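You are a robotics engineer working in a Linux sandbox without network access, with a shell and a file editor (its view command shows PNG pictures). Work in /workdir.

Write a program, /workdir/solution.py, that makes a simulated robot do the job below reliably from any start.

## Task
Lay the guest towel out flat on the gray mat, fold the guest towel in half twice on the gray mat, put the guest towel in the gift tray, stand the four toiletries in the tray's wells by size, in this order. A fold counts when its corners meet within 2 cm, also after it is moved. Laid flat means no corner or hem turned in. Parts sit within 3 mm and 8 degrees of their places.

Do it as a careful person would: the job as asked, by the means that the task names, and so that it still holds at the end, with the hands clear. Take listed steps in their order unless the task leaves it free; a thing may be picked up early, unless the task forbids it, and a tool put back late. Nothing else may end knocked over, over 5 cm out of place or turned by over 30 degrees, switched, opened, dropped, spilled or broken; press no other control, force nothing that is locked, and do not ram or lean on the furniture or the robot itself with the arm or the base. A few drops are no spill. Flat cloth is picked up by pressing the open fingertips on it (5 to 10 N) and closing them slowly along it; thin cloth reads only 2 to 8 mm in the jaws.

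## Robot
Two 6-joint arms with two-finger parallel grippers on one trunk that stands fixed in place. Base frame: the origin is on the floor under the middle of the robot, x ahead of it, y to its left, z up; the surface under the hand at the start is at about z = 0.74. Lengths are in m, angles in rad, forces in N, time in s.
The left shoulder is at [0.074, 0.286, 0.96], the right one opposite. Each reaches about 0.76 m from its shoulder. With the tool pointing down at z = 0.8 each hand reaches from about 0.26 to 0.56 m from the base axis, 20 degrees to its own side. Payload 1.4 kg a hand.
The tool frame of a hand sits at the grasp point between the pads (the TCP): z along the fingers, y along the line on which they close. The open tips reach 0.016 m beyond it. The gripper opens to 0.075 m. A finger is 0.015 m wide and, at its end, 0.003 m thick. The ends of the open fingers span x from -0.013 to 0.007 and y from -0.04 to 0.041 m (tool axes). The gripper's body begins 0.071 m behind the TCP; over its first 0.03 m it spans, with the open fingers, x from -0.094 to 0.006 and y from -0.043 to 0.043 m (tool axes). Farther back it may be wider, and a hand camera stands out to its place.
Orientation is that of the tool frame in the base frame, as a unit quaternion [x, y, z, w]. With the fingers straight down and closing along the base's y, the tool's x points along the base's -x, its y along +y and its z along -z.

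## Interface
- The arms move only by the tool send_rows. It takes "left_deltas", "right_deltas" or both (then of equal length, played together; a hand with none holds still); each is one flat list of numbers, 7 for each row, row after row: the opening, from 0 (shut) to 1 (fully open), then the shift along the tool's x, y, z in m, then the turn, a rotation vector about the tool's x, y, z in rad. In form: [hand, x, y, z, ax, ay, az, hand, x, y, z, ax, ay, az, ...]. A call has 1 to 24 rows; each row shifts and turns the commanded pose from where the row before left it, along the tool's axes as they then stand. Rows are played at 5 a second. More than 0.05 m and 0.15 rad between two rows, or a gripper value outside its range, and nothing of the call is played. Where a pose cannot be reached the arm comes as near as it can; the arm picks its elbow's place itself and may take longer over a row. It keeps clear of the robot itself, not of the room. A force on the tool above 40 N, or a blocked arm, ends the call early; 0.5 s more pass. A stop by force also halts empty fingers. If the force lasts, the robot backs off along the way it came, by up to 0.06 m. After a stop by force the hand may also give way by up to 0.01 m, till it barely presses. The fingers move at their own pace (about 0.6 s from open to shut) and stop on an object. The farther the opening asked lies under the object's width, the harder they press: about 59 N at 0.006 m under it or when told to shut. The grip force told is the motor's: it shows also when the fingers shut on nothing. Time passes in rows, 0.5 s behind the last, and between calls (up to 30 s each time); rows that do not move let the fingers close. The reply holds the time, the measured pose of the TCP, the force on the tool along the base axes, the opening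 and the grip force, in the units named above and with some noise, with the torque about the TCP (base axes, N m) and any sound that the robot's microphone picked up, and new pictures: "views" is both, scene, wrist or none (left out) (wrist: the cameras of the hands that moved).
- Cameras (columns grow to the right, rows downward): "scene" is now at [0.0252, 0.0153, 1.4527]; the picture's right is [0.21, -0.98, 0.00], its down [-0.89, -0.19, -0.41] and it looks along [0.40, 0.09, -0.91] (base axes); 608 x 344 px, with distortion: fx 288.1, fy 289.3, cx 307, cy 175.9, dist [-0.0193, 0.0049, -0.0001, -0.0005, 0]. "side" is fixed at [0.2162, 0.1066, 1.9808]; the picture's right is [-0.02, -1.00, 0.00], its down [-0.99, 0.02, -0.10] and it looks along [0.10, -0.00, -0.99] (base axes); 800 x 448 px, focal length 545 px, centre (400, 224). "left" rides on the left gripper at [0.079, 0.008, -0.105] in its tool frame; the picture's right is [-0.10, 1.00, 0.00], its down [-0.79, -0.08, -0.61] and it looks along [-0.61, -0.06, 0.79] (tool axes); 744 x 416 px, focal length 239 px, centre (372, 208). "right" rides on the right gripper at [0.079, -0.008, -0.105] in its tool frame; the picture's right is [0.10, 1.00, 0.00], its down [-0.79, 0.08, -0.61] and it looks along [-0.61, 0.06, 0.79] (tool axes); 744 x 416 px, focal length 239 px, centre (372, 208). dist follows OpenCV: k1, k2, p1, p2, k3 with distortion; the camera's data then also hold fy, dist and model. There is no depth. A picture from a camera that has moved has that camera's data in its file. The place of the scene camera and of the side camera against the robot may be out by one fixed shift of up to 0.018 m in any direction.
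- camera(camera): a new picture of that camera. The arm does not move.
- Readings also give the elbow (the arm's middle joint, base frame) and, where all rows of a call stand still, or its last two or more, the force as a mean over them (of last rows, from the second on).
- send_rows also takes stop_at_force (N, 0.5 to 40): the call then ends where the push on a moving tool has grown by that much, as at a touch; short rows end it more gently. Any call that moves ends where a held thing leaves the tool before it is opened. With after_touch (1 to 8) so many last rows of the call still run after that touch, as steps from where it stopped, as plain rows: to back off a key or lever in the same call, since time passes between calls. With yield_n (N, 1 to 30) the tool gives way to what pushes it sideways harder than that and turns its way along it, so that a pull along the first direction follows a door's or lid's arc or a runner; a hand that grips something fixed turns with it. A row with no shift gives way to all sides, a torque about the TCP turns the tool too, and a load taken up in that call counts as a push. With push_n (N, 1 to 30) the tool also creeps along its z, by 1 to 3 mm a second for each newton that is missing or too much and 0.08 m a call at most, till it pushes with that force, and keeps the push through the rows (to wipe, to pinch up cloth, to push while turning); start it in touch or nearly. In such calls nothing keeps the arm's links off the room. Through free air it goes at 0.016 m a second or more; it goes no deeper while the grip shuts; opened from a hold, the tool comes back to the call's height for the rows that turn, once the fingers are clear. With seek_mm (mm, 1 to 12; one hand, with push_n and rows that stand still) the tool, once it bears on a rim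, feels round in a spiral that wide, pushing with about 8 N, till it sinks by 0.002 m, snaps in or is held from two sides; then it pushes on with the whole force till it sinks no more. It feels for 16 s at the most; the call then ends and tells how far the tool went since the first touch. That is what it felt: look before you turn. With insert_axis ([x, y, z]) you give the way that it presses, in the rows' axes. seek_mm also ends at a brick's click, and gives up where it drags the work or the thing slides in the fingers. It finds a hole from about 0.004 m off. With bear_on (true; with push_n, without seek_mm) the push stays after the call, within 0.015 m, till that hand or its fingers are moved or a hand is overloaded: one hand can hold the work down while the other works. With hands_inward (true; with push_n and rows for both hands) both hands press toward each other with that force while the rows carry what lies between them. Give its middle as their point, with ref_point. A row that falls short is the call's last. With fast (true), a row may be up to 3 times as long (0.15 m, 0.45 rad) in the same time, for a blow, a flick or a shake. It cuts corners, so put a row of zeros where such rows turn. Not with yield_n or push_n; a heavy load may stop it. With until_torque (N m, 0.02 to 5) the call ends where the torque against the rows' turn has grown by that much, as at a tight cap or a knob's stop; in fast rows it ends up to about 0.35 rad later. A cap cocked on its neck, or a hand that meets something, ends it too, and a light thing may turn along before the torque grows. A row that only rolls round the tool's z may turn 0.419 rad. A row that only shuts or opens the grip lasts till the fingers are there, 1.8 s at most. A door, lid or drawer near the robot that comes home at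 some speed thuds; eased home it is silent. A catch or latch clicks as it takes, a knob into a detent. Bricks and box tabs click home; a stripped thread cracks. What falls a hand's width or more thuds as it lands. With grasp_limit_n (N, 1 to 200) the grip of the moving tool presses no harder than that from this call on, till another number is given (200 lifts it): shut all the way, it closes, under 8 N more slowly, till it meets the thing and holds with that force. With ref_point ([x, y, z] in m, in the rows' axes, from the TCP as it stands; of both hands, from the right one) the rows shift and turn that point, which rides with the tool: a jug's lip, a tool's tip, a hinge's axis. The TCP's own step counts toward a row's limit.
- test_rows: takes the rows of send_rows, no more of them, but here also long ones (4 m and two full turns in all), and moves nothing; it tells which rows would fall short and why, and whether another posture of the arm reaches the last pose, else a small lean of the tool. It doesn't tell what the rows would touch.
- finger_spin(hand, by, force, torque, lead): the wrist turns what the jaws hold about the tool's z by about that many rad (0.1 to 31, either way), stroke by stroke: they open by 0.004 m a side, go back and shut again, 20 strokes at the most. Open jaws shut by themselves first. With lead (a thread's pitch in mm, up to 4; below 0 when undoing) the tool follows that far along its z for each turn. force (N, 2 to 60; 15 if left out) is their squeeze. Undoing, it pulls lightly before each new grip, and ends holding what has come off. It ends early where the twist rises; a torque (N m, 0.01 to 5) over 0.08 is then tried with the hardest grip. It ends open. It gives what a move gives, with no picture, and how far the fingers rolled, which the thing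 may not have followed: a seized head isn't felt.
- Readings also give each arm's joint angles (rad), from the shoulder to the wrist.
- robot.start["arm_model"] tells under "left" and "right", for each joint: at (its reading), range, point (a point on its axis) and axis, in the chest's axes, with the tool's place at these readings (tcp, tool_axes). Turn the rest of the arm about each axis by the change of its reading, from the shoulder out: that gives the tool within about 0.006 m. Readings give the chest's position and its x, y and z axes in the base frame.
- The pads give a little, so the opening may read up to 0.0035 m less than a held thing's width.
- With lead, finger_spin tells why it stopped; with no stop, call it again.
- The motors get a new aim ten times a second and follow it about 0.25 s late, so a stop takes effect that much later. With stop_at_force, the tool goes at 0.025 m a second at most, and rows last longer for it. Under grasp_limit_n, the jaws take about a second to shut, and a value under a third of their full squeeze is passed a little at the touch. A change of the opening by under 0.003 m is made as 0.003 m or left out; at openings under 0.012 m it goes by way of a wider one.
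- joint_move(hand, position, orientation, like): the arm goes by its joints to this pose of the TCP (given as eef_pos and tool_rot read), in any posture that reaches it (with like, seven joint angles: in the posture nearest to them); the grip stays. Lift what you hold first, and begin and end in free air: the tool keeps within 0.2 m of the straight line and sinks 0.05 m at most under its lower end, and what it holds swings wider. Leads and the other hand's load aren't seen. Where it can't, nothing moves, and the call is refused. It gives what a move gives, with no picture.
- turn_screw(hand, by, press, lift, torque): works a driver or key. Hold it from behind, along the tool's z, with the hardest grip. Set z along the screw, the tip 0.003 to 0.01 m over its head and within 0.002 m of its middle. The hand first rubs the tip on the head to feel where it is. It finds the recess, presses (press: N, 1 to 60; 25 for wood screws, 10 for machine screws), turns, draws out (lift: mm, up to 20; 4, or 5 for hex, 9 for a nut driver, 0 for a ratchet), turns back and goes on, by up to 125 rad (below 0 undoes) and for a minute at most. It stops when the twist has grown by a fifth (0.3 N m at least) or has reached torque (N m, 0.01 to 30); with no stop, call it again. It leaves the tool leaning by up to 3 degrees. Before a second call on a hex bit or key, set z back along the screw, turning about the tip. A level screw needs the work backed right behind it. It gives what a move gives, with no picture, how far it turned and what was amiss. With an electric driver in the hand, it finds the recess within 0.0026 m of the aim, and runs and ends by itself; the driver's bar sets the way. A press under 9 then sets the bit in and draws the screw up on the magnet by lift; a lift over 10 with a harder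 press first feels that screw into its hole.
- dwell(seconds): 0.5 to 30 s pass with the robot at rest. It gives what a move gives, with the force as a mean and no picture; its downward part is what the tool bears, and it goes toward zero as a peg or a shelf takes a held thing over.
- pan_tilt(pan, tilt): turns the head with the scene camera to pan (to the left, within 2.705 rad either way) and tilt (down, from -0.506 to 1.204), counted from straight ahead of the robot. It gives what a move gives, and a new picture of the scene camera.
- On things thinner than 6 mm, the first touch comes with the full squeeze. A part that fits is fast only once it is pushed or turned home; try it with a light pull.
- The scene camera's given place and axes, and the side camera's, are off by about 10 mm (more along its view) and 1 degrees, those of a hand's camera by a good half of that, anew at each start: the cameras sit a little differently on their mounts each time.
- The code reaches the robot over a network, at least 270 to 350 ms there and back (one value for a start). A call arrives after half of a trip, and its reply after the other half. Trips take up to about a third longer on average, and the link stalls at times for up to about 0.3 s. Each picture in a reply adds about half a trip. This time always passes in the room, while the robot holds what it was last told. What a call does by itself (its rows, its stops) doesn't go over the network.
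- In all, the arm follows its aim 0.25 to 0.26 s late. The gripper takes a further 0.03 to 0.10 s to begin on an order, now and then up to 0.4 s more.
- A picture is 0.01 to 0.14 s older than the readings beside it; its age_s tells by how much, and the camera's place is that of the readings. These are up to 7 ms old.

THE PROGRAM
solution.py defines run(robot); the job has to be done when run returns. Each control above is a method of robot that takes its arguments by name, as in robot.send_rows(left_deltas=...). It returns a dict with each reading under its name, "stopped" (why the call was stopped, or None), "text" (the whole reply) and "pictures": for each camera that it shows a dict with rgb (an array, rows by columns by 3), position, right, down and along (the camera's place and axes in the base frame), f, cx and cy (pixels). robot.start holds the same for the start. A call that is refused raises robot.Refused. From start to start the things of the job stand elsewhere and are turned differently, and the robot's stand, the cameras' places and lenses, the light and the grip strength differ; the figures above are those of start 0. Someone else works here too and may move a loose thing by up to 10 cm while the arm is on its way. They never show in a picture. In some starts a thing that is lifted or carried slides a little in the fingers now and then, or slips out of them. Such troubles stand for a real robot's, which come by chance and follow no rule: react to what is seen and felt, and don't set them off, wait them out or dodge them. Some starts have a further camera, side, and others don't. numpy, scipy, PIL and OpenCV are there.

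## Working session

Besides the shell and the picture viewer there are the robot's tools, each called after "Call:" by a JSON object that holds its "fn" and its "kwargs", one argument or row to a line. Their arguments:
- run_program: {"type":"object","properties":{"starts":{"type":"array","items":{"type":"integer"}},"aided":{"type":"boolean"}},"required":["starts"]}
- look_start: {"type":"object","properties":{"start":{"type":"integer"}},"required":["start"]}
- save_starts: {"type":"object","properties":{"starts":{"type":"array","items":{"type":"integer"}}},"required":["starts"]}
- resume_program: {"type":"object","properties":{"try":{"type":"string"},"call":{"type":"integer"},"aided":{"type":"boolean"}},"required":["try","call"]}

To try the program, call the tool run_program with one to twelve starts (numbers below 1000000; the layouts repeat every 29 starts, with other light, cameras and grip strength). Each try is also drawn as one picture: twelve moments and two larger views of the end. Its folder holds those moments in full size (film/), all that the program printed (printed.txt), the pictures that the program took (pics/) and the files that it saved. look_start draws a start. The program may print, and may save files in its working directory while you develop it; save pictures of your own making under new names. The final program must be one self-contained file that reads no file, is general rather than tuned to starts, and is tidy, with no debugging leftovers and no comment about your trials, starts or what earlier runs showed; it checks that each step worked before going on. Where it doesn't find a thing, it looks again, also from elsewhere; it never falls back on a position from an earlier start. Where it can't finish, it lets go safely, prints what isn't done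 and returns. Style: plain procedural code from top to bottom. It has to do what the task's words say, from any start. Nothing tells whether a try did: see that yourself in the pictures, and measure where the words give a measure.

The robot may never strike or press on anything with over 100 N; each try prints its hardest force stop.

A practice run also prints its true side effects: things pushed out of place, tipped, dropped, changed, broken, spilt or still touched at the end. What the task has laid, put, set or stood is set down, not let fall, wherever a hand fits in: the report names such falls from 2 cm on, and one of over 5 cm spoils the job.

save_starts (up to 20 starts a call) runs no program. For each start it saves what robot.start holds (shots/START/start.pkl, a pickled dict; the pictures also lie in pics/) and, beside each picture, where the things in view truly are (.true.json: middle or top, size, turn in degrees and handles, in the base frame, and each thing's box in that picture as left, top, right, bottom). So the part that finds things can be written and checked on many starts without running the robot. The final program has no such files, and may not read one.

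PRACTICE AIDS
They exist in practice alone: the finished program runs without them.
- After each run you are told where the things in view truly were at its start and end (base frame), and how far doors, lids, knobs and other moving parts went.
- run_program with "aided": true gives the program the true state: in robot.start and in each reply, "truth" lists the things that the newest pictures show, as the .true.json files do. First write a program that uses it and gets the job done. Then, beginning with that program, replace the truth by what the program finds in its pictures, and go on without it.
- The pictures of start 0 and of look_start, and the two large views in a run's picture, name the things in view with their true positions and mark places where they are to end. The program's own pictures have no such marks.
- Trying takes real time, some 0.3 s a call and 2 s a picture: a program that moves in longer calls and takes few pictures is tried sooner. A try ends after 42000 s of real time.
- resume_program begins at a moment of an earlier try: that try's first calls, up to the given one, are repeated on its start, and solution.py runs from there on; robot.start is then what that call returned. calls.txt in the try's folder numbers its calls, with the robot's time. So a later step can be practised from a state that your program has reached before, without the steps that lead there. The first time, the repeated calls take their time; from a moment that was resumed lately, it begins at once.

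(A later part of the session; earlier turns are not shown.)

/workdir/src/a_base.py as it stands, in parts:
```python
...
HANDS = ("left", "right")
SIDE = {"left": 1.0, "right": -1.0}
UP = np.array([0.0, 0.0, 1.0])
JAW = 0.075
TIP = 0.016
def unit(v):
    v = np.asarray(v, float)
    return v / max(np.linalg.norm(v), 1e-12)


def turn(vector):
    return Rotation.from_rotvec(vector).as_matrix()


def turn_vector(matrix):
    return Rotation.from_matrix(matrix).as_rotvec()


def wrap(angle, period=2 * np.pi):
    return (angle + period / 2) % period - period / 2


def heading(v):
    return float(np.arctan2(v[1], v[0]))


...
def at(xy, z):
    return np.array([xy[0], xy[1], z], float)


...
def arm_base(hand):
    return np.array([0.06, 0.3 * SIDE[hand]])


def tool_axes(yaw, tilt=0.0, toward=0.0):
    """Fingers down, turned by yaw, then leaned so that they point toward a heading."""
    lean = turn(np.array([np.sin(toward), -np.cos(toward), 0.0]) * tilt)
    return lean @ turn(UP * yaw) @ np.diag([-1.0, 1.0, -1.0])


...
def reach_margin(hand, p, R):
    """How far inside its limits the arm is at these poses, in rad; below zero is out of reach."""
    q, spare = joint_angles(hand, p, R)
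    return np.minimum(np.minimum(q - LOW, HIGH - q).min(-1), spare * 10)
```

```bash
cd /workdir; df -h . | tail -1; cat > src/b_move.py <<'E'


# ---------------------------------------------------------------- moving

state = {}


def measured(hand, reply=None):
    reply = reply or state["reply"]
    return np.array(reply[hand + "_eef_pos"]), Rotation.from_quat(reply[hand + "_tool_rot"]).as_matrix()


def grip_width(hand):
    return state["reply"][hand + "_grip_width"]


def begin(robot):
    state.clear()
    state.update(robot=robot, reply=robot.start, mount={h: np.zeros(3) for h in HANDS})
    state["aim"] = {h: measured(h) for h in HANDS}
    state["jaw"] = {h: min(grip_width(h), JAW) for h in HANDS}


def step(p=None, R=None, jaw=None, rows=1):
    """One leg of a path; what is left out stays as it was."""
    return p, R, jaw, rows


def move(paths, speed=0.045, views=None, **options):
    """Play paths of equally many legs, one for each hand that moves."""
    fast = speed > 0.05
    spin = 0.3 if fast else 0.14
    poses = {h: [(*state["aim"][h], state["jaw"][h])] for h in paths}
    for legs in zip(*paths.values()):
        ends, count = {}, 1
        for hand, (p, R, jaw, rows) in zip(paths, legs):
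            p0, R0, jaw0 = poses[hand][-1]
            shift = np.zeros(3) if p is None else np.asarray(p, float) - p0
            twist = np.zeros(3) if R is None else turn_vector(R0.T @ R)
            ends[hand] = shift, twist, 0.0 if jaw is None else jaw - jaw0
            count = max(count, rows, int(np.ceil(np.linalg.norm(shift) / speed - 1e-6)),
                        int(np.ceil(np.linalg.norm(twist) / spin - 1e-6)))
        for hand, (shift, twist, widen) in ends.items():
            p0, R0, jaw0 = poses[hand][-1]
            poses[hand] += [(p0 + shift * t, R0 @ turn(twist * t), jaw0 + widen * t)
                            for t in np.arange(1, count + 1) / count]
    total = len(next(iter(poses.values()))) - 1
    for first in range(0, total, 24):
        last = min(first + 24, total)
        call = dict(options)
        for hand, track in poses.items():
            rows = []
            for (p0, R0, _), (p1, R1, jaw) in zip(track[first:last], track[first + 1:last + 1]):
                rows += [np.clip(jaw / JAW, 0, 1), *(R0.T @ (p1 - p0)), *turn_vector(R0.T @ R1)]
            call[hand + "_deltas"] = [float(v) for v in rows]
        if fast:
            call["fast"] = True
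        if views and last == total:
            call["views"] = views
        reply = state["reply"] = state["robot"].send_rows(**call)
        for hand, track in poses.items():
            state["aim"][hand], state["jaw"][hand] = track[last][:2], track[last][2]
            if reply["stopped"] or "push_n" in options:
                state["aim"][hand] = measured(hand)[0], track[last][1]
        if reply["stopped"]:
            break
    return reply


# ---------------------------------------------------------------- cameras

def camera(name, reply=None):
    """A picture with its camera's place; a hand camera is put where the fingertips show it to be."""
    reply = reply or state["reply"]
    shown = reply["pictures"][name]
    view = dict(rgb=shown["rgb"], p=np.array(shown["position"], float), dist=shown.get("dist"),
                R=np.column_stack([shown["right"], shown["down"], shown["along"]]),
                f=np.array([shown["f"], shown.get("fy", shown["f"])]), c=np.array([shown["cx"], shown["cy"]]) - 0.5)
    if name in HANDS:
        view["tool"] = measured(name, reply)
        view["p"] += view["tool"][1] @ state["mount"][name]
    return view


def distort(view, xy):
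    if view["dist"] is None:
        return xy
    k1, k2, p1, p2, k3 = view["dist"]
    x, y = xy[..., 0], xy[..., 1]
    r = np.minimum(x * x + y * y, 4.0)
    gain = 1 + r * (k1 + r * (k2 + r * k3))
    return np.stack([x * gain + 2 * p1 * x * y + p2 * (r + 2 * x * x),
                     y * gain + 2 * p2 * x * y + p1 * (r + 2 * y * y)], -1)


def project(view, points):
    local = (np.asarray(points) - view["p"]) @ view["R"]
    return distort(view, local[..., :2] / np.maximum(local[..., 2:], 1e-3)) * view["f"] + view["c"]


def rays(view, pixels):
    seen = (np.asarray(pixels, float) - view["c"]) / view["f"]
    xy = seen
    for _ in range(4):
        xy = xy + seen - distort(view, xy)
    return np.concatenate([xy, np.ones_like(xy[..., :1])], -1) @ view["R"].T


def on_level(view, pixels, z):
    d = rays(view, pixels)
    return view["p"] + d * (z - view["p"][2]) / np.minimum(d[..., 2:], -1e-3)


def fingertip_pixels(rgb):
    value = cv2.GaussianBlur(rgb.astype(np.float32), (0, 0), 0.7).max(2)
    tips = []
    for x0, x1 in ((255, 365), (380, 490)):
        part = value[130:260, x0:x1]
        dark, light = np.percentile(part, [8, 80])
        labels, _ = ndimage.label(part < dark + 0.45 * (light - dark))
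        foot = labels[-1][labels[-1] > 0]
        if not len(foot):
            return None
        ys, xs = np.nonzero(labels == np.bincount(foot).argmax())
        if ys.min() < 4:
            return None
        x = xs[ys <= ys.min() + 2].mean()
        line = ys.min() + np.linspace(-4, 4, 81)
        column = ndimage.map_coordinates(part, [line, np.full(81, x)], order=1)
        tips.append((x + x0, line[np.argmax(column < (column[0] + column[-1]) / 2)] + 130))
    return np.array(tips)


def calibrate_mount(hand):
    """Find how a hand camera sits against the open fingertips, from the newest picture."""
    state["mount"][hand] = np.zeros(3)
    view = camera(hand)
    pixels = fingertip_pixels(view["rgb"])
    if pixels is None:
        return False
    p, R = view["tool"]
    d = rays(view, pixels) @ R
    span = np.array([0.0, grip_width(hand) + 0.002, 0.0])
    depth = np.linalg.lstsq(np.column_stack([-d[0], d[1]]), span, rcond=None)[0]
    error = np.array([0.007, 0.0, 0.015]) - R.T @ (view["p"] - p) - depth @ d / 2
    if np.linalg.norm(depth[1] * d[1] - depth[0] * d[0] - span) > 0.002 or np.linalg.norm(error) > 0.035:
        return False
    state["mount"][hand] = error
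    return True
E
cat > src/dev.py <<'E'

# ---- DEV
import os, pickle, time as _time
np.set_printoptions(precision=4,suppress=True,linewidth=200)
def startno(): return int(os.getcwd().split('start')[-1].split('_')[0])
def log(*a):
    with open('log.txt','a') as f: print(f"[{state['reply']['time_s']:.0f}]" if state else '',*a,file=f)
class Spy:
    def __init__(s,robot):
        s.r=robot; s.start=robot.start; s.Refused=robot.Refused; s.seen=set(os.listdir('pics')); s.n=0; s.t0=_time.time(); s.truth=robot.start.get('truth')
        s.rec('start',{},robot.start,sorted(f for f in s.seen if f.endswith('png')))
    def rec(s,name,kw,r,files):
        d={k:v for k,v in r.items() if k!='pictures'}
        d['pictures']={c:{k:v for k,v in p.items() if k!='rgb'} for c,p in (r.get('pictures') or {}).items()}
        with open('trace.pkl','ab') as f: pickle.dump(dict(n=s.n,call=name,kw=kw,reply=d,files=files,real=_time.time()-s.t0,aim=dict(state.get('aim',{})),mount=dict(state.get('mount',{}))),f)
    def __getattr__(s,name):
        fn=getattr(s.r,name)
        def call(**kw):
            r=fn(**kw); s.n+=1
            now=set(os.listdir('pics')); files=sorted(f for f in now-s.seen if f.endswith('png')); s.seen=now
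            s.rec(name,kw,r,files)
            if r.get('truth'): s.truth=r['truth']
            hs=[h for h in HANDS if h+'_deltas' in kw]
            with open('log.txt','a') as f:
                print(f"  #{s.n} t={r.get('time_s')} real={_time.time()-s.t0:.0f} {name}",{k:(len(v)//7 if 'deltas' in k else v) for k,v in kw.items()},
                  *[f"{h[0]} {r[h+'_eef_pos']} F{r[h+'_ft_force']} w{r[h+'_grip_width']} g{r[h+'_finger_force']}" for h in hs if h+'_eef_pos' in r],(r.get('stopped') or '')[:70],files,file=f)
            return r
        return call
def true_thing(name):
    t=state['robot'].truth
    if not t: return None
    for th in (t if isinstance(t,list) else t['things']):
        if th['name']==name and 'centre' in th: return th
def tw(tag=''):
    T=true_thing('guest towel')
    if T is None: log(tag,'no towel'); return state.get('T')
    c=np.array(T['own_corners']); state['T']=c
    log(tag,'TOWEL',c.tolist(),'open',T['lies_open'],'top',T['top_z'],'edges',np.round(np.linalg.norm(c-np.roll(c,-1,0),axis=1),3),'diag',np.round(np.linalg.norm(c[:2]-c[2:],axis=1),3))
    return c
E
cat > src/x1.py <<'E'

def cloth_mask(rgb):
    a=cv2.GaussianBlur(rgb.astype(np.float32),(0,0),0.8)+4
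    r,g,b=a[...,0],a[...,1],a[...,2]
    return (np.log(b/g)>0.17)&(np.log(r/g)>0.0)&(b>r*1.05)
def lean(hand,tip,yaw,level=False,margin=0.12,least=0.0):
    az=heading(tip[:2]-arm_base(hand))
    toward=az
    if level: toward=yaw if np.cos(yaw-az)>0 else yaw+np.pi
    best=None
    for t in np.radians(np.arange(least,85,2.5)):
        R=tool_axes(yaw,t,toward); m=reach_margin(hand,tip-R[:,2]*TIP,R)
        if m>margin: return R
        if best is None or m>best[0]: best=m,R
    log('no reach',hand,tip,yaw,best[0]); return best[1]
def tipstep(hand,tip,yaw,jaw=None,rows=1,**k):
    tip=np.array(tip,float);R=lean(hand,tip,yaw,**k); return step(tip-R[:,2]*TIP,R,jaw,rows)
def near_yaw(hand,p,closing):
    az=heading(p[:2]-arm_base(hand)); return az+wrap(closing-np.pi/2-az,np.pi)
def find_corner(view,guess,out,z=0.745):
    m=cloth_mask(view['rgb']);ys,xs=np.nonzero(m)
    P=on_level(view,np.c_[xs,ys],z)[:,:2]-guess
    ok=np.linalg.norm(P,axis=1)<0.03
    if not ok.any(): return guess
    P=P[ok]; return guess+P[np.argmax(P@out)]
def pinch2(jobs,push=6,nclose=5):
    # jobs: hand -> (corner xy, outward, offset xy, closing heading, jaw, servo)
    yaws={h:near_yaw(h,j[0]+j[2],j[3]) for h,j in jobs.items()}
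    paths={}
    for h,j in jobs.items():
        p=j[0]+j[2]; R=lean(h,at(p,0.742),yaws[h],level=True)
        paths[h]=[tipstep(h,at(p,0.87),yaws[h],JAW),step(at(p+R[:2,0]*0.015,0.795)-R[:,2]*TIP,R,JAW),step(rows=1)]
    move(paths,speed=0.06,views='wrist')
    paths={};down={}
    for h,j in jobs.items():
        c=find_corner(camera(h),j[0],j[1]) if j[5] else j[0]
        log('servo',h,j[0],'->',c)
        p=c+j[2]; R=state['aim'][h][1]
        paths[h]=[step(at(p,0.765)-R[:,2]*TIP,R,j[4],2)]
        down[h]=at(p,0.728)-R[:,2]*TIP
    move(paths)
    for h in jobs:
        e=state['aim'][h][0]-measured(h)[0]; e[2]=0
        move({h:[step(down[h]+e*0.7)]},stop_at_force=4)
    for h,j in jobs.items():
        state['jaw'][h]=j[4]
        p0=state['aim'][h][0]
        r=move({h:[step(rows=2)]+[step(p0+UP*1e-4*(k%2),jaw=j[4]*(1-k/nclose)) for k in range(1,nclose+1)]},push_n=push)
        state['jaw'][h]=0
    move({h:[step(state['aim'][h][0]+UP*0.03,jaw=0.0,rows=2)] for h in jobs},views='wrist')
    log('held',{h:grip_width(h) for h in jobs})
    return yaws
PARK={'left':(np.array([0.15,0.58,0.98]),tool_axes(1.2)),'right':(np.array([0.30,-0.22,0.98]),tool_axes(0.4))}
def let_go(hands,tag):
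    move({h:[step(jaw=0.03,rows=1),step(state['aim'][h][0]+UP*0.05-state['aim'][h][1][:,2]*0.02,rows=2)] for h in hands},views='wrist')
    way={h:[step(at(state['aim'][h][0][:2]*0.7+0.3*arm_base(h),0.93)),step(*PARK[h],JAW)] for h in hands}
    move(way,speed=0.09,views='scene')
    return tw(tag)
def start_up(robot):
    robot=Spy(robot); begin(robot); tw('start')
    robot.pan_tilt(pan=0.55,tilt=1.05)
    move({'left':[step([0.40,0.30,0.98],tool_axes(0,0.45,0),JAW)],'right':[step([0.36,-0.33,0.98],tool_axes(0,0.45,0),JAW)]},speed=0.09,views='wrist')
    log('mount',[calibrate_mount(h) for h in HANDS],state['mount'])
    return robot
def calib(robot):
    rng=np.random.default_rng(startno())
    c=np.array(true_thing('gift tray')['centre']) if true_thing('gift tray') else np.array([0.42,-0.03,0.76])
    for h in ('right','left'):
        o='left' if h=='right' else 'right'
        move({o:[step([0.30,0.40*SIDE[o],0.98],tool_axes(0))]},speed=0.09)
        for k in range(12):
            for _ in range(200):
                p=np.array([c[0]+rng.uniform(-0.16,0.08),c[1]+rng.uniform(-0.15,0.15),rng.uniform(0.87,0.97) if k%2 else 0.86])
                az=heading(p[:2]-arm_base(h)); yaw=az+rng.uniform(-1.5,1.5)
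                R=tool_axes(yaw,rng.choice([0,0,0.25]),az)
                look=p-R[:,0]*0.05
                if reach_margin(h,p,R)>0.1 and np.linalg.norm(look[:2]-c[:2])<0.13 and np.linalg.norm(turn_vector(R.T@state['aim'][h][1]))<1.6: break
            move({h:[step(p,R),step(rows=1)]},speed=0.09,views='both' if k%4==0 else 'wrist')
        move({h:[step([0.30,0.40*SIDE[h],0.98],tool_axes(0))]},speed=0.09,views='both')
    robot.pan_tilt(pan=0.0,tilt=1.1)
def run(robot):
    n=startno(); robot=start_up(robot)
    if n%29 not in (0,7,9): return calib(robot)
    v={0:0,7:1,9:2}[n%29]+3*(n//29)
    log('variant',v)
    c=state['T']; L,W=0.35,0.24; xn,yr=0.24,0.10
    out=unit([-1,-0.1]); 
    y=pinch2({'left':(c[2,:2],out,-out*0.02,heading(out)+np.pi/2,0.04,True)})['left']
    goal=np.array([0.27,0.10]); y2=y+wrap(heading([-0.3,-1])-heading(out))*0.7
    y2=min(y2,0.9)
    move({'left':[tipstep('left',[0.29,0.24,0.82],y),tipstep('left',[*goal+[0,0.04],0.79],y2),tipstep('left',[*goal,0.752],y2)]},speed=0.035,views='wrist')
    c=let_go(['left'],'C moved')
    oc=unit(c[2,:2]-c[[0,1,3],:2].mean(0)); ob=unit([-0.8,-0.6])
    ys=pinch2({'left':(c[1,:2],ob,-ob*0.02,heading(ob)+np.pi/2,0.04,True),'right':(c[2,:2],oc,-oc*0.02,heading(oc)+np.pi/2,0.04,True)})
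    far_first=v%2==1
    x0=xn+W+0.02 if far_first else xn-0.02
    span={'right':yr+0.015,'left':yr+L-0.015}
    yaws={'left':ys['left'],'right':ys['right']}
    if far_first: yaws['right']=0.0
    def both(x,z,rows=1,spread=0): return {h:tipstep(h,[x,span[h]+spread*SIDE[h],z],yaws[h],rows=rows) for h in HANDS}
    def play(legs,**k): return move({h:[l[h] for l in legs] for h in HANDS},**k)
    play([both(0.30,0.90,spread=-0.03),both(0.33,1.03),both(0.33,1.03,rows=3)],views='both'); tw('hung')
    if far_first: legs=[both(x0,1.01),both(x0,1.01,rows=2),both(x0-0.04,0.96),both(xn+0.08,0.81),both(xn+0.015,0.755)]
    else: legs=[both(x0,1.01),both(x0,1.01,rows=2),both(x0+0.04,0.96),both(xn+W-0.08,0.81),both(xn+W-0.015,0.755)]
    play(legs,speed=0.03,views='both'); tw('laid')
    c=let_go(HANDS,'released')
    if true_thing('guest towel')['lies_open']<0.8: return
    P=c[:,:2]; mid=P.mean(0)
    def corner(sx,sy): return P[np.argmax((P-mid)@np.array([sx/W,sy/L]))]
    nl,nr,fl,fr=corner(-1,1),corner(-1,-1),corner(1,1),corner(1,-1)
    if v<6:
        style=v//2
        jobs={}
        for h,q in(('left',nl),('right',nr)):
            o=unit([-1,SIDE[h]])
            if style==0: jobs[h]=(q,o,np.array([0.008,-0.018*SIDE[h]]),0.0,0.04,True)
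            if style==1: jobs[h]=(q,o,-o*0.02,heading(o)+np.pi/2,0.04,True)
            if style==2: jobs[h]=(q,o,np.array([0.018,-0.008*SIDE[h]]),np.pi/2,0.04,True)
        ys=pinch2(jobs)
        legs=[]
        for t,z in((0.1,0.79),(0.3,0.83),(0.55,0.84),(0.8,0.81),(1,0.765)):
            legs.append({h:tipstep(h,at(a+(b-a)*t+[0.012*(1-2*t),-0.015*SIDE[h]],z),ys[h]) for h,a,b in(('left',nl,fl),('right',nr,fr))})
        play(legs,speed=0.03,views='both'); tw('folded')
        c=let_go(HANDS,'fold1')
        a=(fl+(fl+nl)/2)/2; b=(fr+(fr+nr)/2)/2
    else:
        a=(nl+fl)/2; b=(nr+fr)/2
    u=unit(b-a); style=v%3
    off=u*(0.008 if style!=1 else 0.018)
    y=pinch2({'left':(a,-u,off,heading(u)+(np.pi/2 if style==1 else 0),0.05,False)})['left']
    H=0.07 if style==2 else 0.12
    move({'left':[tipstep('left',at(a+(b-a)*t,z),y) for t,z in((0.1,0.75+H*0.6),(0.3,0.75+H),(0.6,0.75+H),(0.85,0.75+H*0.6),(0.96,0.77))]},speed=0.03,views='both'); tw('folded')
    c=let_go(['left'],'fold2')
E
cat src/a_base.py src/b_move.py src/dev.py src/x1.py > solution.py
cat > tools/fake.py <<'E'
import sys,pickle,numpy as np,os,json,importlib.util
from scipy.spatial.transform import Rotation as Rot
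class Fake:
    class Refused(Exception): pass
    def __init__(s,n,mod):
        s.start=pickle.load(open(f'/workdir/shots/{n%29}/start.pkl','rb')); s.m=mod
        s.start['truth']=json.load(open(f'/workdir/shots/{n%29}/pics/000_side.true.json'))['things']
        s.r=dict(s.start); s.k=0
    def pan_tilt(s,**k): return dict(s.r)
    def camera(s,**k): return dict(s.r)
    def send_rows(s,**k):
        r=dict(s.r); lim=3 if k.get('fast') else 1; s.k+=1
        for h in('left','right'):
            if h+'_deltas' not in k: continue
            p=np.array(r[h+'_eef_pos']);R=Rot.from_quat(r[h+'_tool_rot']).as_matrix()
            rows=np.array(k[h+'_deltas']).reshape(-1,7); assert 1<=len(rows)<=24
            bad=9
            for row in rows:
                assert np.linalg.norm(row[1:4])<=0.05*lim+1e-9 and np.linalg.norm(row[4:])<=0.15*lim+1e-9
                p=p+R@row[1:4];R=R@Rot.from_rotvec(row[4:]).as_matrix()
                bad=min(bad,s.m.reach_margin(h,p,R))
            if bad<0: print('call',s.k,h,'margin',round(float(bad),3),p.round(3))
            if 'stop_at_force' in k: p[2]=max(p[2],0.757); r['stopped']='force'
            else: r['stopped']=None
            r[h+'_eef_pos']=p.tolist();r[h+'_tool_rot']=Rot.from_matrix(R).as_quat().tolist();r[h+'_grip_width']=max(0.005,row[0]*0.075)
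        r['time_s']+=len(rows)*0.2+0.9
        if s.k>=int(os.environ.get('FLAT',99)):
            t=[dict(x) for x in r['truth']];t[0]['own_corners']=[[0.24,0.45,0.743],[0.48,0.45,0.743],[0.48,0.1,0.743],[0.24,0.1,0.743]];t[0]['lies_open']=1;r['truth']=t
        elif s.k>=8:
            t=[dict(x) for x in r['truth']];t[0]['own_corners']=[list(x) for x in t[0]['own_corners']];t[0]['own_corners'][2]=[0.27,0.08,0.743];r['truth']=t
        s.r=r; return r
for n in map(int,sys.argv[1:]):
    d=f'/workdir/tmp/fake_start{n}'; os.system(f'rm -rf {d}; mkdir -p {d}/pics'); os.chdir(d)
    sp=importlib.util.spec_from_file_location('sol','/workdir/solution.py');m=importlib.util.module_from_spec(sp);sp.loader.exec_module(m)
    f=Fake(n,m); m.run(f); print(n,'ok',f.r['time_s'],f.k); os.system('grep "no reach" log.txt')
E
FLAT=19 python3 tools/fake.py 0 7 9 29 36 38 58 65 67 25 1 15
```

```text
/dev/vda        252G  1.6G   80G   2% /
[50] no reach left [0.36  0.114 0.77 ] 1.5707963267948963 0.06640431758605758
0 ok 76.79999999999998 38
7 ok 77.79999999999998 38
9 ok 77.0 38
29 ok 78.39999999999998 38
36 ok 76.19999999999999 38
38 ok 77.4 38
58 ok 57.2 28
65 ok 58.400000000000006 28
67 ok 57.0 28
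25 ok 48.30000000000001 29
1 ok 47.099999999999994 29
15 ok 46.900000000000006 29
```

Call:
{"fn": "run_program", "kwargs": {
  "starts": [0,7,9,29,36,38,58,65,67,25,1,15],
  "aided": true
}}

```text
start 0: the program ran to its end; ended at 99 s after 39 calls; force stops 0; side effects: none; picture: runs/005_start0/film.png
truly, at the start (base frame, m): guest towel middle [0.393, 0.382, 0.761], its own corners [[0.353, 0.488, 0.743], [0.325, 0.331, 0.743], [0.294, 0.279, 0.743], [0.407, 0.476, 0.787]], 31% lying open; gray mat top [0.371, 0.19, 0.74], turned -90.0 degrees; gift tray top [0.401, -0.074, 0.755], turned -90.0 degrees; gift tray middle [0.401, -0.11, 0.762], turned -90.0 degrees; hand cream pot middle [0.233, -0.092, 0.774], turned -90.0 degrees; rose oil vial middle [0.233, -0.218, 0.785], turned -90.0 degrees; bath salts tube middle [0.244, -0.005, 0.779], turned 74.0 degrees; balm stick middle [0.233, -0.16, 0.783], turned -90.0 degrees; black prep board middle [0.361, -0.11, 0.745], turned -90.0 degrees
truly, at the end (base frame, m): guest towel middle [0.403, 0.206, 0.756], its own corners [[0.453, 0.104, 0.749], [0.376, 0.233, 0.802], [0.482, 0.11, 0.743], [0.257, 0.229, 0.748]], 34% lying open; gray mat top [0.371, 0.19, 0.74], turned -90.0 degrees; gift tray top [0.401, -0.074, 0.755], turned -90.0 degrees; gift tray middle [0.401, -0.11, 0.762], turned -90.0 degrees; hand cream pot middle [0.233, -0.092, 0.774], turned -90.0 degrees; rose oil vial middle [0.233, -0.218, 0.785], turned -90.0 degrees; bath salts tube middle [0.244, -0.005, 0.779], turned 74.0 degrees; balm stick middle [0.233, -0.16, 0.783], turned -90.0 degrees; black prep board middle [0.361, -0.11, 0.745], turned -90.0 degrees

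start 7: the program ran to its end; ended at 58 s after 21 calls; force stops 0; side effects: none; picture: runs/005_start7/film.png
truly, at the start (base frame, m): guest towel middle [0.393, 0.382, 0.761], its own corners [[0.353, 0.488, 0.743], [0.325, 0.331, 0.743], [0.294, 0.279, 0.743], [0.407, 0.476, 0.787]], 31% lying open; gray mat top [0.371, 0.19, 0.74], turned -90.0 degrees; gift tray top [0.401, -0.074, 0.755], turned -90.0 degrees; gift tray middle [0.401, -0.11, 0.762], turned -90.0 degrees; hand cream pot middle [0.233, -0.092, 0.774], turned -90.0 degrees; rose oil vial middle [0.233, -0.218, 0.785], turned -90.0 degrees; bath salts tube middle [0.233, -0.012, 0.779], turned -90.0 degrees; balm stick middle [0.233, -0.16, 0.783], turned -90.0 degrees; black prep board middle [0.361, -0.11, 0.745], turned -90.0 degrees
truly, at the end (base frame, m): guest towel middle [0.355, 0.285, 0.746], its own corners [[0.468, 0.46, 0.746], [0.227, 0.445, 0.743], [0.234, 0.109, 0.761], [0.407, 0.282, 0.752]], 78% lying open; gray mat top [0.371, 0.19, 0.74], turned -90.0 degrees; gift tray top [0.401, -0.074, 0.755], turned -90.0 degrees; gift tray middle [0.401, -0.11, 0.762], turned -90.0 degrees; hand cream pot middle [0.233, -0.092, 0.774], turned -90.0 degrees; rose oil vial middle [0.233, -0.218, 0.785], turned -90.0 degrees; bath salts tube middle [0.233, -0.012, 0.779], turned -90.0 degrees; balm stick middle [0.233, -0.16, 0.783], turned -90.0 degrees; black prep board middle [0.361, -0.11, 0.745], turned -90.0 degrees

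start 9: the program ran to its end; ended at 104 s after 39 calls; force stops 0; side effects: none; picture: runs/005_start9/film.png
truly, at the start (base frame, m): guest towel middle [0.393, 0.382, 0.761], its own corners [[0.353, 0.488, 0.743], [0.325, 0.331, 0.743], [0.294, 0.279, 0.743], [0.407, 0.476, 0.787]], 31% lying open; gray mat top [0.371, 0.19, 0.74], turned -90.0 degrees; gift tray top [0.401, -0.074, 0.755], turned -90.0 degrees; gift tray middle [0.401, -0.11, 0.762], turned -90.0 degrees; hand cream pot middle [0.233, -0.092, 0.774], turned -90.0 degrees; rose oil vial middle [0.233, -0.218, 0.785], turned -90.0 degrees; bath salts tube middle [0.233, -0.012, 0.779], turned -90.0 degrees; balm stick middle [0.249, -0.165, 0.783], turned -114.0 degrees; black prep board middle [0.361, -0.11, 0.745], turned -90.0 degrees
truly, at the end (base frame, m): guest towel middle [0.435, 0.174, 0.759], its own corners [[0.533, 0.093, 0.743], [0.409, 0.212, 0.782], [0.444, 0.079, 0.743], [0.452, 0.067, 0.755]], 27% lying open; gray mat top [0.371, 0.19, 0.74], turned -90.0 degrees; gift tray top [0.401, -0.074, 0.755], turned -90.0 degrees; gift tray middle [0.401, -0.11, 0.762], turned -90.0 degrees; hand cream pot middle [0.233, -0.092, 0.774], turned -90.0 degrees; rose oil vial middle [0.233, -0.218, 0.785], turned -90.0 degrees; bath salts tube middle [0.233, -0.012, 0.779], turned -90.0 degrees; balm stick middle [0.249, -0.165, 0.783], turned -114.0 degrees; black prep board middle [0.361, -0.11, 0.745], turned -90.0 degrees

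start 29: the program ran to its end; ended at 57 s after 21 calls; force stops 0; side effects: none; picture: runs/005_start29/film.png
truly, at the start (base frame, m): guest towel middle [0.393, 0.382, 0.761], its own corners [[0.353, 0.488, 0.743], [0.325, 0.332, 0.743], [0.294, 0.279, 0.743], [0.407, 0.476, 0.787]], 31% lying open; gray mat top [0.371, 0.19, 0.74], turned -90.0 degrees; gift tray top [0.401, -0.074, 0.755], turned -90.0 degrees; gift tray middle [0.401, -0.11, 0.762], turned -90.0 degrees; hand cream pot middle [0.233, -0.092, 0.774], turned -90.0 degrees; rose oil vial middle [0.233, -0.218, 0.785], turned -90.0 degrees; bath salts tube middle [0.244, -0.005, 0.779], turned 74.0 degrees; balm stick middle [0.233, -0.16, 0.783], turned -90.0 degrees; black prep board middle [0.361, -0.11, 0.745], turned -90.0 degrees
truly, at the end (base frame, m): guest towel middle [0.351, 0.276, 0.748], its own corners [[0.466, 0.45, 0.744], [0.216, 0.433, 0.743], [0.252, 0.094, 0.757], [0.425, 0.259, 0.753]], 72% lying open; gray mat top [0.371, 0.19, 0.74], turned -90.0 degrees; gift tray top [0.401, -0.074, 0.755], turned -90.0 degrees; gift tray middle [0.401, -0.11, 0.762], turned -90.0 degrees; hand cream pot middle [0.233, -0.092, 0.774], turned -90.0 degrees; rose oil vial middle [0.233, -0.218, 0.785], turned -90.0 degrees; bath salts tube middle [0.244, -0.005, 0.779], turned 74.0 degrees; balm stick middle [0.233, -0.16, 0.783], turned -90.0 degrees; black prep board middle [0.361, -0.11, 0.745], turned -90.0 degrees

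start 36: the program ran to its end; ended at 57 s after 21 calls; force stops 0; side effects: none; picture: runs/005_start36/film.png
truly, at the start (base frame, m): guest towel middle [0.393, 0.382, 0.761], its own corners [[0.353, 0.488, 0.743], [0.325, 0.331, 0.743], [0.294, 0.279, 0.743], [0.407, 0.476, 0.787]], 31% lying open; gray mat top [0.371, 0.19, 0.74], turned -90.0 degrees; gift tray top [0.401, -0.074, 0.755], turned -90.0 degrees; gift tray middle [0.401, -0.11, 0.762], turned -90.0 degrees; hand cream pot middle [0.233, -0.092, 0.774], turned -90.0 degrees; rose oil vial middle [0.233, -0.218, 0.785], turned -90.0 degrees; bath salts tube middle [0.233, -0.012, 0.779], turned -90.0 degrees; balm stick middle [0.233, -0.16, 0.783], turned -90.0 degrees; black prep board middle [0.361, -0.11, 0.745], turned -90.0 degrees
truly, at the end (base frame, m): guest towel middle [0.425, 0.305, 0.749], its own corners [[0.331, 0.498, 0.743], [0.444, 0.45, 0.756], [0.449, 0.1, 0.749], [0.425, 0.248, 0.743]], 61% lying open; gray mat top [0.371, 0.19, 0.74], turned -90.0 degrees; gift tray top [0.401, -0.074, 0.755], turned -90.0 degrees; gift tray middle [0.401, -0.11, 0.762], turned -90.0 degrees; hand cream pot middle [0.233, -0.092, 0.774], turned -90.0 degrees; rose oil vial middle [0.233, -0.218, 0.785], turned -90.0 degrees; bath salts tube middle [0.233, -0.012, 0.779], turned -90.0 degrees; balm stick middle [0.233, -0.16, 0.783], turned -90.0 degrees; black prep board middle [0.361, -0.11, 0.745], turned -90.0 degrees

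start 38: the program ran to its end; ended at 108 s after 39 calls; force stops 0; side effects: none; picture: runs/005_start38/film.png
truly, at the start (base frame, m): guest towel middle [0.393, 0.382, 0.761], its own corners [[0.353, 0.488, 0.743], [0.325, 0.332, 0.743], [0.294, 0.279, 0.743], [0.407, 0.476, 0.787]], 31% lying open; gray mat top [0.371, 0.19, 0.74], turned -90.0 degrees; gift tray top [0.401, -0.074, 0.755], turned -90.0 degrees; gift tray middle [0.401, -0.11, 0.762], turned -90.0 degrees; hand cream pot middle [0.233, -0.092, 0.774], turned -90.0 degrees; rose oil vial middle [0.233, -0.218, 0.785], turned -90.0 degrees; bath salts tube middle [0.233, -0.012, 0.779], turned -90.0 degrees; balm stick middle [0.249, -0.165, 0.783], turned -114.0 degrees; black prep board middle [0.361, -0.11, 0.745], turned -90.0 degrees
truly, at the end (base frame, m): guest towel middle [0.417, 0.266, 0.759], its own corners [[0.472, 0.248, 0.767], [0.441, 0.209, 0.782], [0.471, 0.323, 0.749], [0.435, 0.263, 0.748]], 26% lying open; gray mat top [0.371, 0.19, 0.74], turned -90.0 degrees; gift tray top [0.401, -0.074, 0.755], turned -90.0 degrees; gift tray middle [0.401, -0.11, 0.762], turned -90.0 degrees; hand cream pot middle [0.233, -0.092, 0.774], turned -90.0 degrees; rose oil vial middle [0.233, -0.218, 0.785], turned -90.0 degrees; bath salts tube middle [0.233, -0.012, 0.779], turned -90.0 degrees; balm stick middle [0.249, -0.165, 0.783], turned -114.0 degrees; black prep board middle [0.361, -0.11, 0.745], turned -90.0 degrees

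start 58: the program ran to its end; ended at 57 s after 21 calls; force stops 0; side effects: none; picture: runs/005_start58/film.png
truly, at the start (base frame, m): guest towel middle [0.393, 0.382, 0.761], its own corners [[0.353, 0.488, 0.743], [0.325, 0.331, 0.743], [0.294, 0.279, 0.743], [0.407, 0.476, 0.787]], 31% lying open; gray mat top [0.371, 0.19, 0.74], turned -90.0 degrees; gift tray top [0.401, -0.074, 0.755], turned -90.0 degrees; gift tray middle [0.401, -0.11, 0.762], turned -90.0 degrees; hand cream pot middle [0.233, -0.092, 0.774], turned -90.0 degrees; rose oil vial middle [0.233, -0.218, 0.785], turned -90.0 degrees; bath salts tube middle [0.244, -0.005, 0.779], turned 74.0 degrees; balm stick middle [0.233, -0.16, 0.783], turned -90.0 degrees; black prep board middle [0.361, -0.11, 0.745], turned -90.0 degrees
truly, at the end (base frame, m): guest towel middle [0.406, 0.289, 0.749], its own corners [[0.289, 0.461, 0.743], [0.454, 0.446, 0.75], [0.429, 0.099, 0.76], [0.405, 0.309, 0.743]], 58% lying open; gray mat top [0.371, 0.19, 0.74], turned -90.0 degrees; gift tray top [0.401, -0.074, 0.755], turned -90.0 degrees; gift tray middle [0.401, -0.11, 0.762], turned -90.0 degrees; hand cream pot middle [0.233, -0.092, 0.774], turned -90.0 degrees; rose oil vial middle [0.233, -0.218, 0.785], turned -90.0 degrees; bath salts tube middle [0.244, -0.005, 0.779], turned 74.0 degrees; balm stick middle [0.233, -0.16, 0.783], turned -90.0 degrees; black prep board middle [0.361, -0.11, 0.745], turned -90.0 degrees

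start 65: the program ran to its end; ended at 63 s after 21 calls; force stops 0; side effects: none; picture: runs/005_start65/film.png
truly, at the start (base frame, m): guest towel middle [0.393, 0.382, 0.761], its own corners [[0.353, 0.488, 0.743], [0.325, 0.331, 0.743], [0.294, 0.279, 0.743], [0.407, 0.476, 0.787]], 31% lying open; gray mat top [0.371, 0.19, 0.74], turned -90.0 degrees; gift tray top [0.401, -0.074, 0.755], turned -90.0 degrees; gift tray middle [0.401, -0.11, 0.762], turned -90.0 degrees; hand cream pot middle [0.233, -0.092, 0.774], turned -90.0 degrees; rose oil vial middle [0.233, -0.218, 0.785], turned -90.0 degrees; bath salts tube middle [0.233, -0.012, 0.779], turned -90.0 degrees; balm stick middle [0.233, -0.16, 0.783], turned -90.0 degrees; black prep board middle [0.361, -0.11, 0.745], turned -90.0 degrees
truly, at the end (base frame, m): guest towel middle [0.352, 0.298, 0.754], its own corners [[0.337, 0.476, 0.743], [0.253, 0.32, 0.743], [0.259, 0.112, 0.743], [0.342, 0.343, 0.781]], 45% lying open; gray mat top [0.371, 0.19, 0.74], turned -90.0 degrees; gift tray top [0.401, -0.074, 0.755], turned -90.0 degrees; gift tray middle [0.401, -0.11, 0.762], turned -90.0 degrees; hand cream pot middle [0.233, -0.092, 0.774], turned -90.0 degrees; rose oil vial middle [0.233, -0.218, 0.785], turned -90.0 degrees; bath salts tube middle [0.233, -0.012, 0.779], turned -90.0 degrees; balm stick middle [0.233, -0.16, 0.783], turned -90.0 degrees; black prep board middle [0.361, -0.11, 0.745], turned -90.0 degrees

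start 67: the program ran to its end; ended at 61 s after 21 calls; force stops 0; side effects: none; picture: runs/005_start67/film.png
truly, at the start (base frame, m): guest towel middle [0.393, 0.382, 0.761], its own corners [[0.353, 0.488, 0.743], [0.325, 0.331, 0.743], [0.294, 0.279, 0.743], [0.407, 0.476, 0.787]], 31% lying open; gray mat top [0.371, 0.19, 0.74], turned -90.0 degrees; gift tray top [0.401, -0.074, 0.755], turned -90.0 degrees; gift tray middle [0.401, -0.11, 0.762], turned -90.0 degrees; hand cream pot middle [0.233, -0.092, 0.774], turned -90.0 degrees; rose oil vial middle [0.233, -0.218, 0.785], turned -90.0 degrees; bath salts tube middle [0.233, -0.012, 0.779], turned -90.0 degrees; balm stick middle [0.249, -0.165, 0.783], turned -114.0 degrees; black prep board middle [0.361, -0.11, 0.745], turned -90.0 degrees
truly, at the end (base frame, m): guest towel middle [0.411, 0.297, 0.746], its own corners [[0.269, 0.468, 0.743], [0.524, 0.458, 0.746], [0.541, 0.117, 0.745], [0.451, 0.298, 0.743]], 73% lying open; gray mat top [0.371, 0.19, 0.74], turned -90.0 degrees; gift tray top [0.401, -0.074, 0.755], turned -90.0 degrees; gift tray middle [0.401, -0.11, 0.762], turned -90.0 degrees; hand cream pot middle [0.233, -0.092, 0.774], turned -90.0 degrees; rose oil vial middle [0.233, -0.218, 0.785], turned -90.0 degrees; bath salts tube middle [0.233, -0.012, 0.779], turned -90.0 degrees; balm stick middle [0.249, -0.165, 0.783], turned -114.0 degrees; black prep board middle [0.361, -0.11, 0.745], turned -90.0 degrees

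start 25: the program ran to its end; ended at 56 s after 31 calls; force stops 0; side effects: none; picture: runs/005_start25/film.png
truly, at the start (base frame, m): guest towel middle [0.393, 0.432, 0.761], its own corners [[0.353, 0.538, 0.743], [0.325, 0.381, 0.743], [0.294, 0.329, 0.743], [0.407, 0.526, 0.787]], 31% lying open; gray mat top [0.371, 0.24, 0.74], turned -90.0 degrees; gift tray top [0.487, 0.047, 0.755], turned -155.0 degrees; gift tray middle [0.454, 0.032, 0.762], turned -155.0 degrees; hand cream pot middle [0.233, -0.042, 0.774], turned -90.0 degrees; rose oil vial middle [0.335, -0.23, 0.755], turned 2.0 degrees; bath salts tube middle [0.233, 0.038, 0.779], turned -90.0 degrees; balm stick middle [0.289, -0.234, 0.751], turned -1.0 degrees; black prep board middle [0.361, -0.06, 0.745], turned -90.0 degrees
truly, at the end (base frame, m): guest towel middle [0.393, 0.432, 0.761], its own corners [[0.353, 0.538, 0.743], [0.325, 0.381, 0.743], [0.294, 0.329, 0.743], [0.407, 0.526, 0.787]], 31% lying open; gray mat top [0.371, 0.24, 0.74], turned -90.0 degrees; gift tray top [0.487, 0.047, 0.755], turned -155.0 degrees; gift tray middle [0.454, 0.032, 0.762], turned -155.0 degrees; hand cream pot middle [0.233, -0.042, 0.774], turned -90.0 degrees; rose oil vial middle [0.335, -0.23, 0.755], turned 2.0 degrees; bath salts tube middle [0.233, 0.038, 0.779], turned -90.0 degrees; balm stick middle [0.289, -0.234, 0.751], turned -1.0 degrees; black prep board middle [0.361, -0.06, 0.745], turned -90.0 degrees

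start 1: the program ran to its end; ended at 54 s after 31 calls; force stops 0; side effects: none; picture: runs/005_start1/film.png
truly, at the start (base frame, m): guest towel middle [0.393, 0.382, 0.761], its own corners [[0.353, 0.488, 0.743], [0.325, 0.331, 0.743], [0.294, 0.279, 0.743], [0.407, 0.476, 0.787]], 31% lying open; gray mat top [0.371, 0.19, 0.74], turned -90.0 degrees; gift tray top [0.401, 0.048, 0.755], turned -90.0 degrees; gift tray middle [0.401, 0.012, 0.762], turned -90.0 degrees; hand cream pot middle [0.331, -0.257, 0.771], turned 178.0 degrees; rose oil vial middle [0.25, -0.209, 0.785], turned -108.0 degrees; bath salts tube middle [0.233, -0.012, 0.779], turned -90.0 degrees; balm stick middle [0.233, -0.16, 0.783], turned -90.0 degrees; black prep board middle [0.361, -0.11, 0.745], turned -90.0 degrees
truly, at the end (base frame, m): guest towel middle [0.393, 0.382, 0.761], its own corners [[0.353, 0.488, 0.743], [0.325, 0.331, 0.743], [0.294, 0.279, 0.743], [0.407, 0.476, 0.787]], 31% lying open; gray mat top [0.371, 0.19, 0.74], turned -90.0 degrees; gift tray top [0.401, 0.048, 0.755], turned -90.0 degrees; gift tray middle [0.401, 0.012, 0.762], turned -90.0 degrees; hand cream pot middle [0.331, -0.257, 0.771], turned 178.0 degrees; rose oil vial middle [0.25, -0.209, 0.785], turned -108.0 degrees; bath salts tube middle [0.233, -0.012, 0.779], turned -90.0 degrees; balm stick middle [0.233, -0.16, 0.783], turned -90.0 degrees; black prep board middle [0.361, -0.11, 0.745], turned -90.0 degrees

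start 15: the program ran to its end; ended at 55 s after 31 calls; force stops 0; side effects: none; picture: runs/005_start15/film.png
truly, at the start (base frame, m): guest towel middle [0.493, 0.532, 0.761], its own corners [[0.453, 0.638, 0.743], [0.425, 0.482, 0.743], [0.394, 0.429, 0.743], [0.507, 0.626, 0.787]], 31% lying open; gray mat top [0.471, 0.34, 0.74], turned -90.0 degrees; gift tray top [0.501, 0.076, 0.755], turned -90.0 degrees; gift tray middle [0.501, 0.04, 0.762], turned -90.0 degrees; hand cream pot middle [0.333, 0.058, 0.774], turned -90.0 degrees; rose oil vial middle [0.333, -0.068, 0.785], turned -90.0 degrees; bath salts tube middle [0.333, 0.138, 0.779], turned -90.0 degrees; balm stick middle [0.335, -0.02, 0.783], turned 11.0 degrees; black prep board middle [0.461, 0.04, 0.745], turned -90.0 degrees
truly, at the end (base frame, m): guest towel middle [0.493, 0.532, 0.761], its own corners [[0.453, 0.638, 0.743], [0.425, 0.482, 0.743], [0.394, 0.429, 0.743], [0.507, 0.626, 0.787]], 31% lying open; gray mat top [0.471, 0.34, 0.74], turned -90.0 degrees; gift tray top [0.501, 0.076, 0.755], turned -90.0 degrees; gift tray middle [0.501, 0.04, 0.762], turned -90.0 degrees; hand cream pot middle [0.333, 0.058, 0.774], turned -90.0 degrees; rose oil vial middle [0.333, -0.068, 0.785], turned -90.0 degrees; bath salts tube middle [0.351, 0.118, 0.779], turned -90.0 degrees; balm stick middle [0.335, -0.02, 0.783], turned 11.0 degrees
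```

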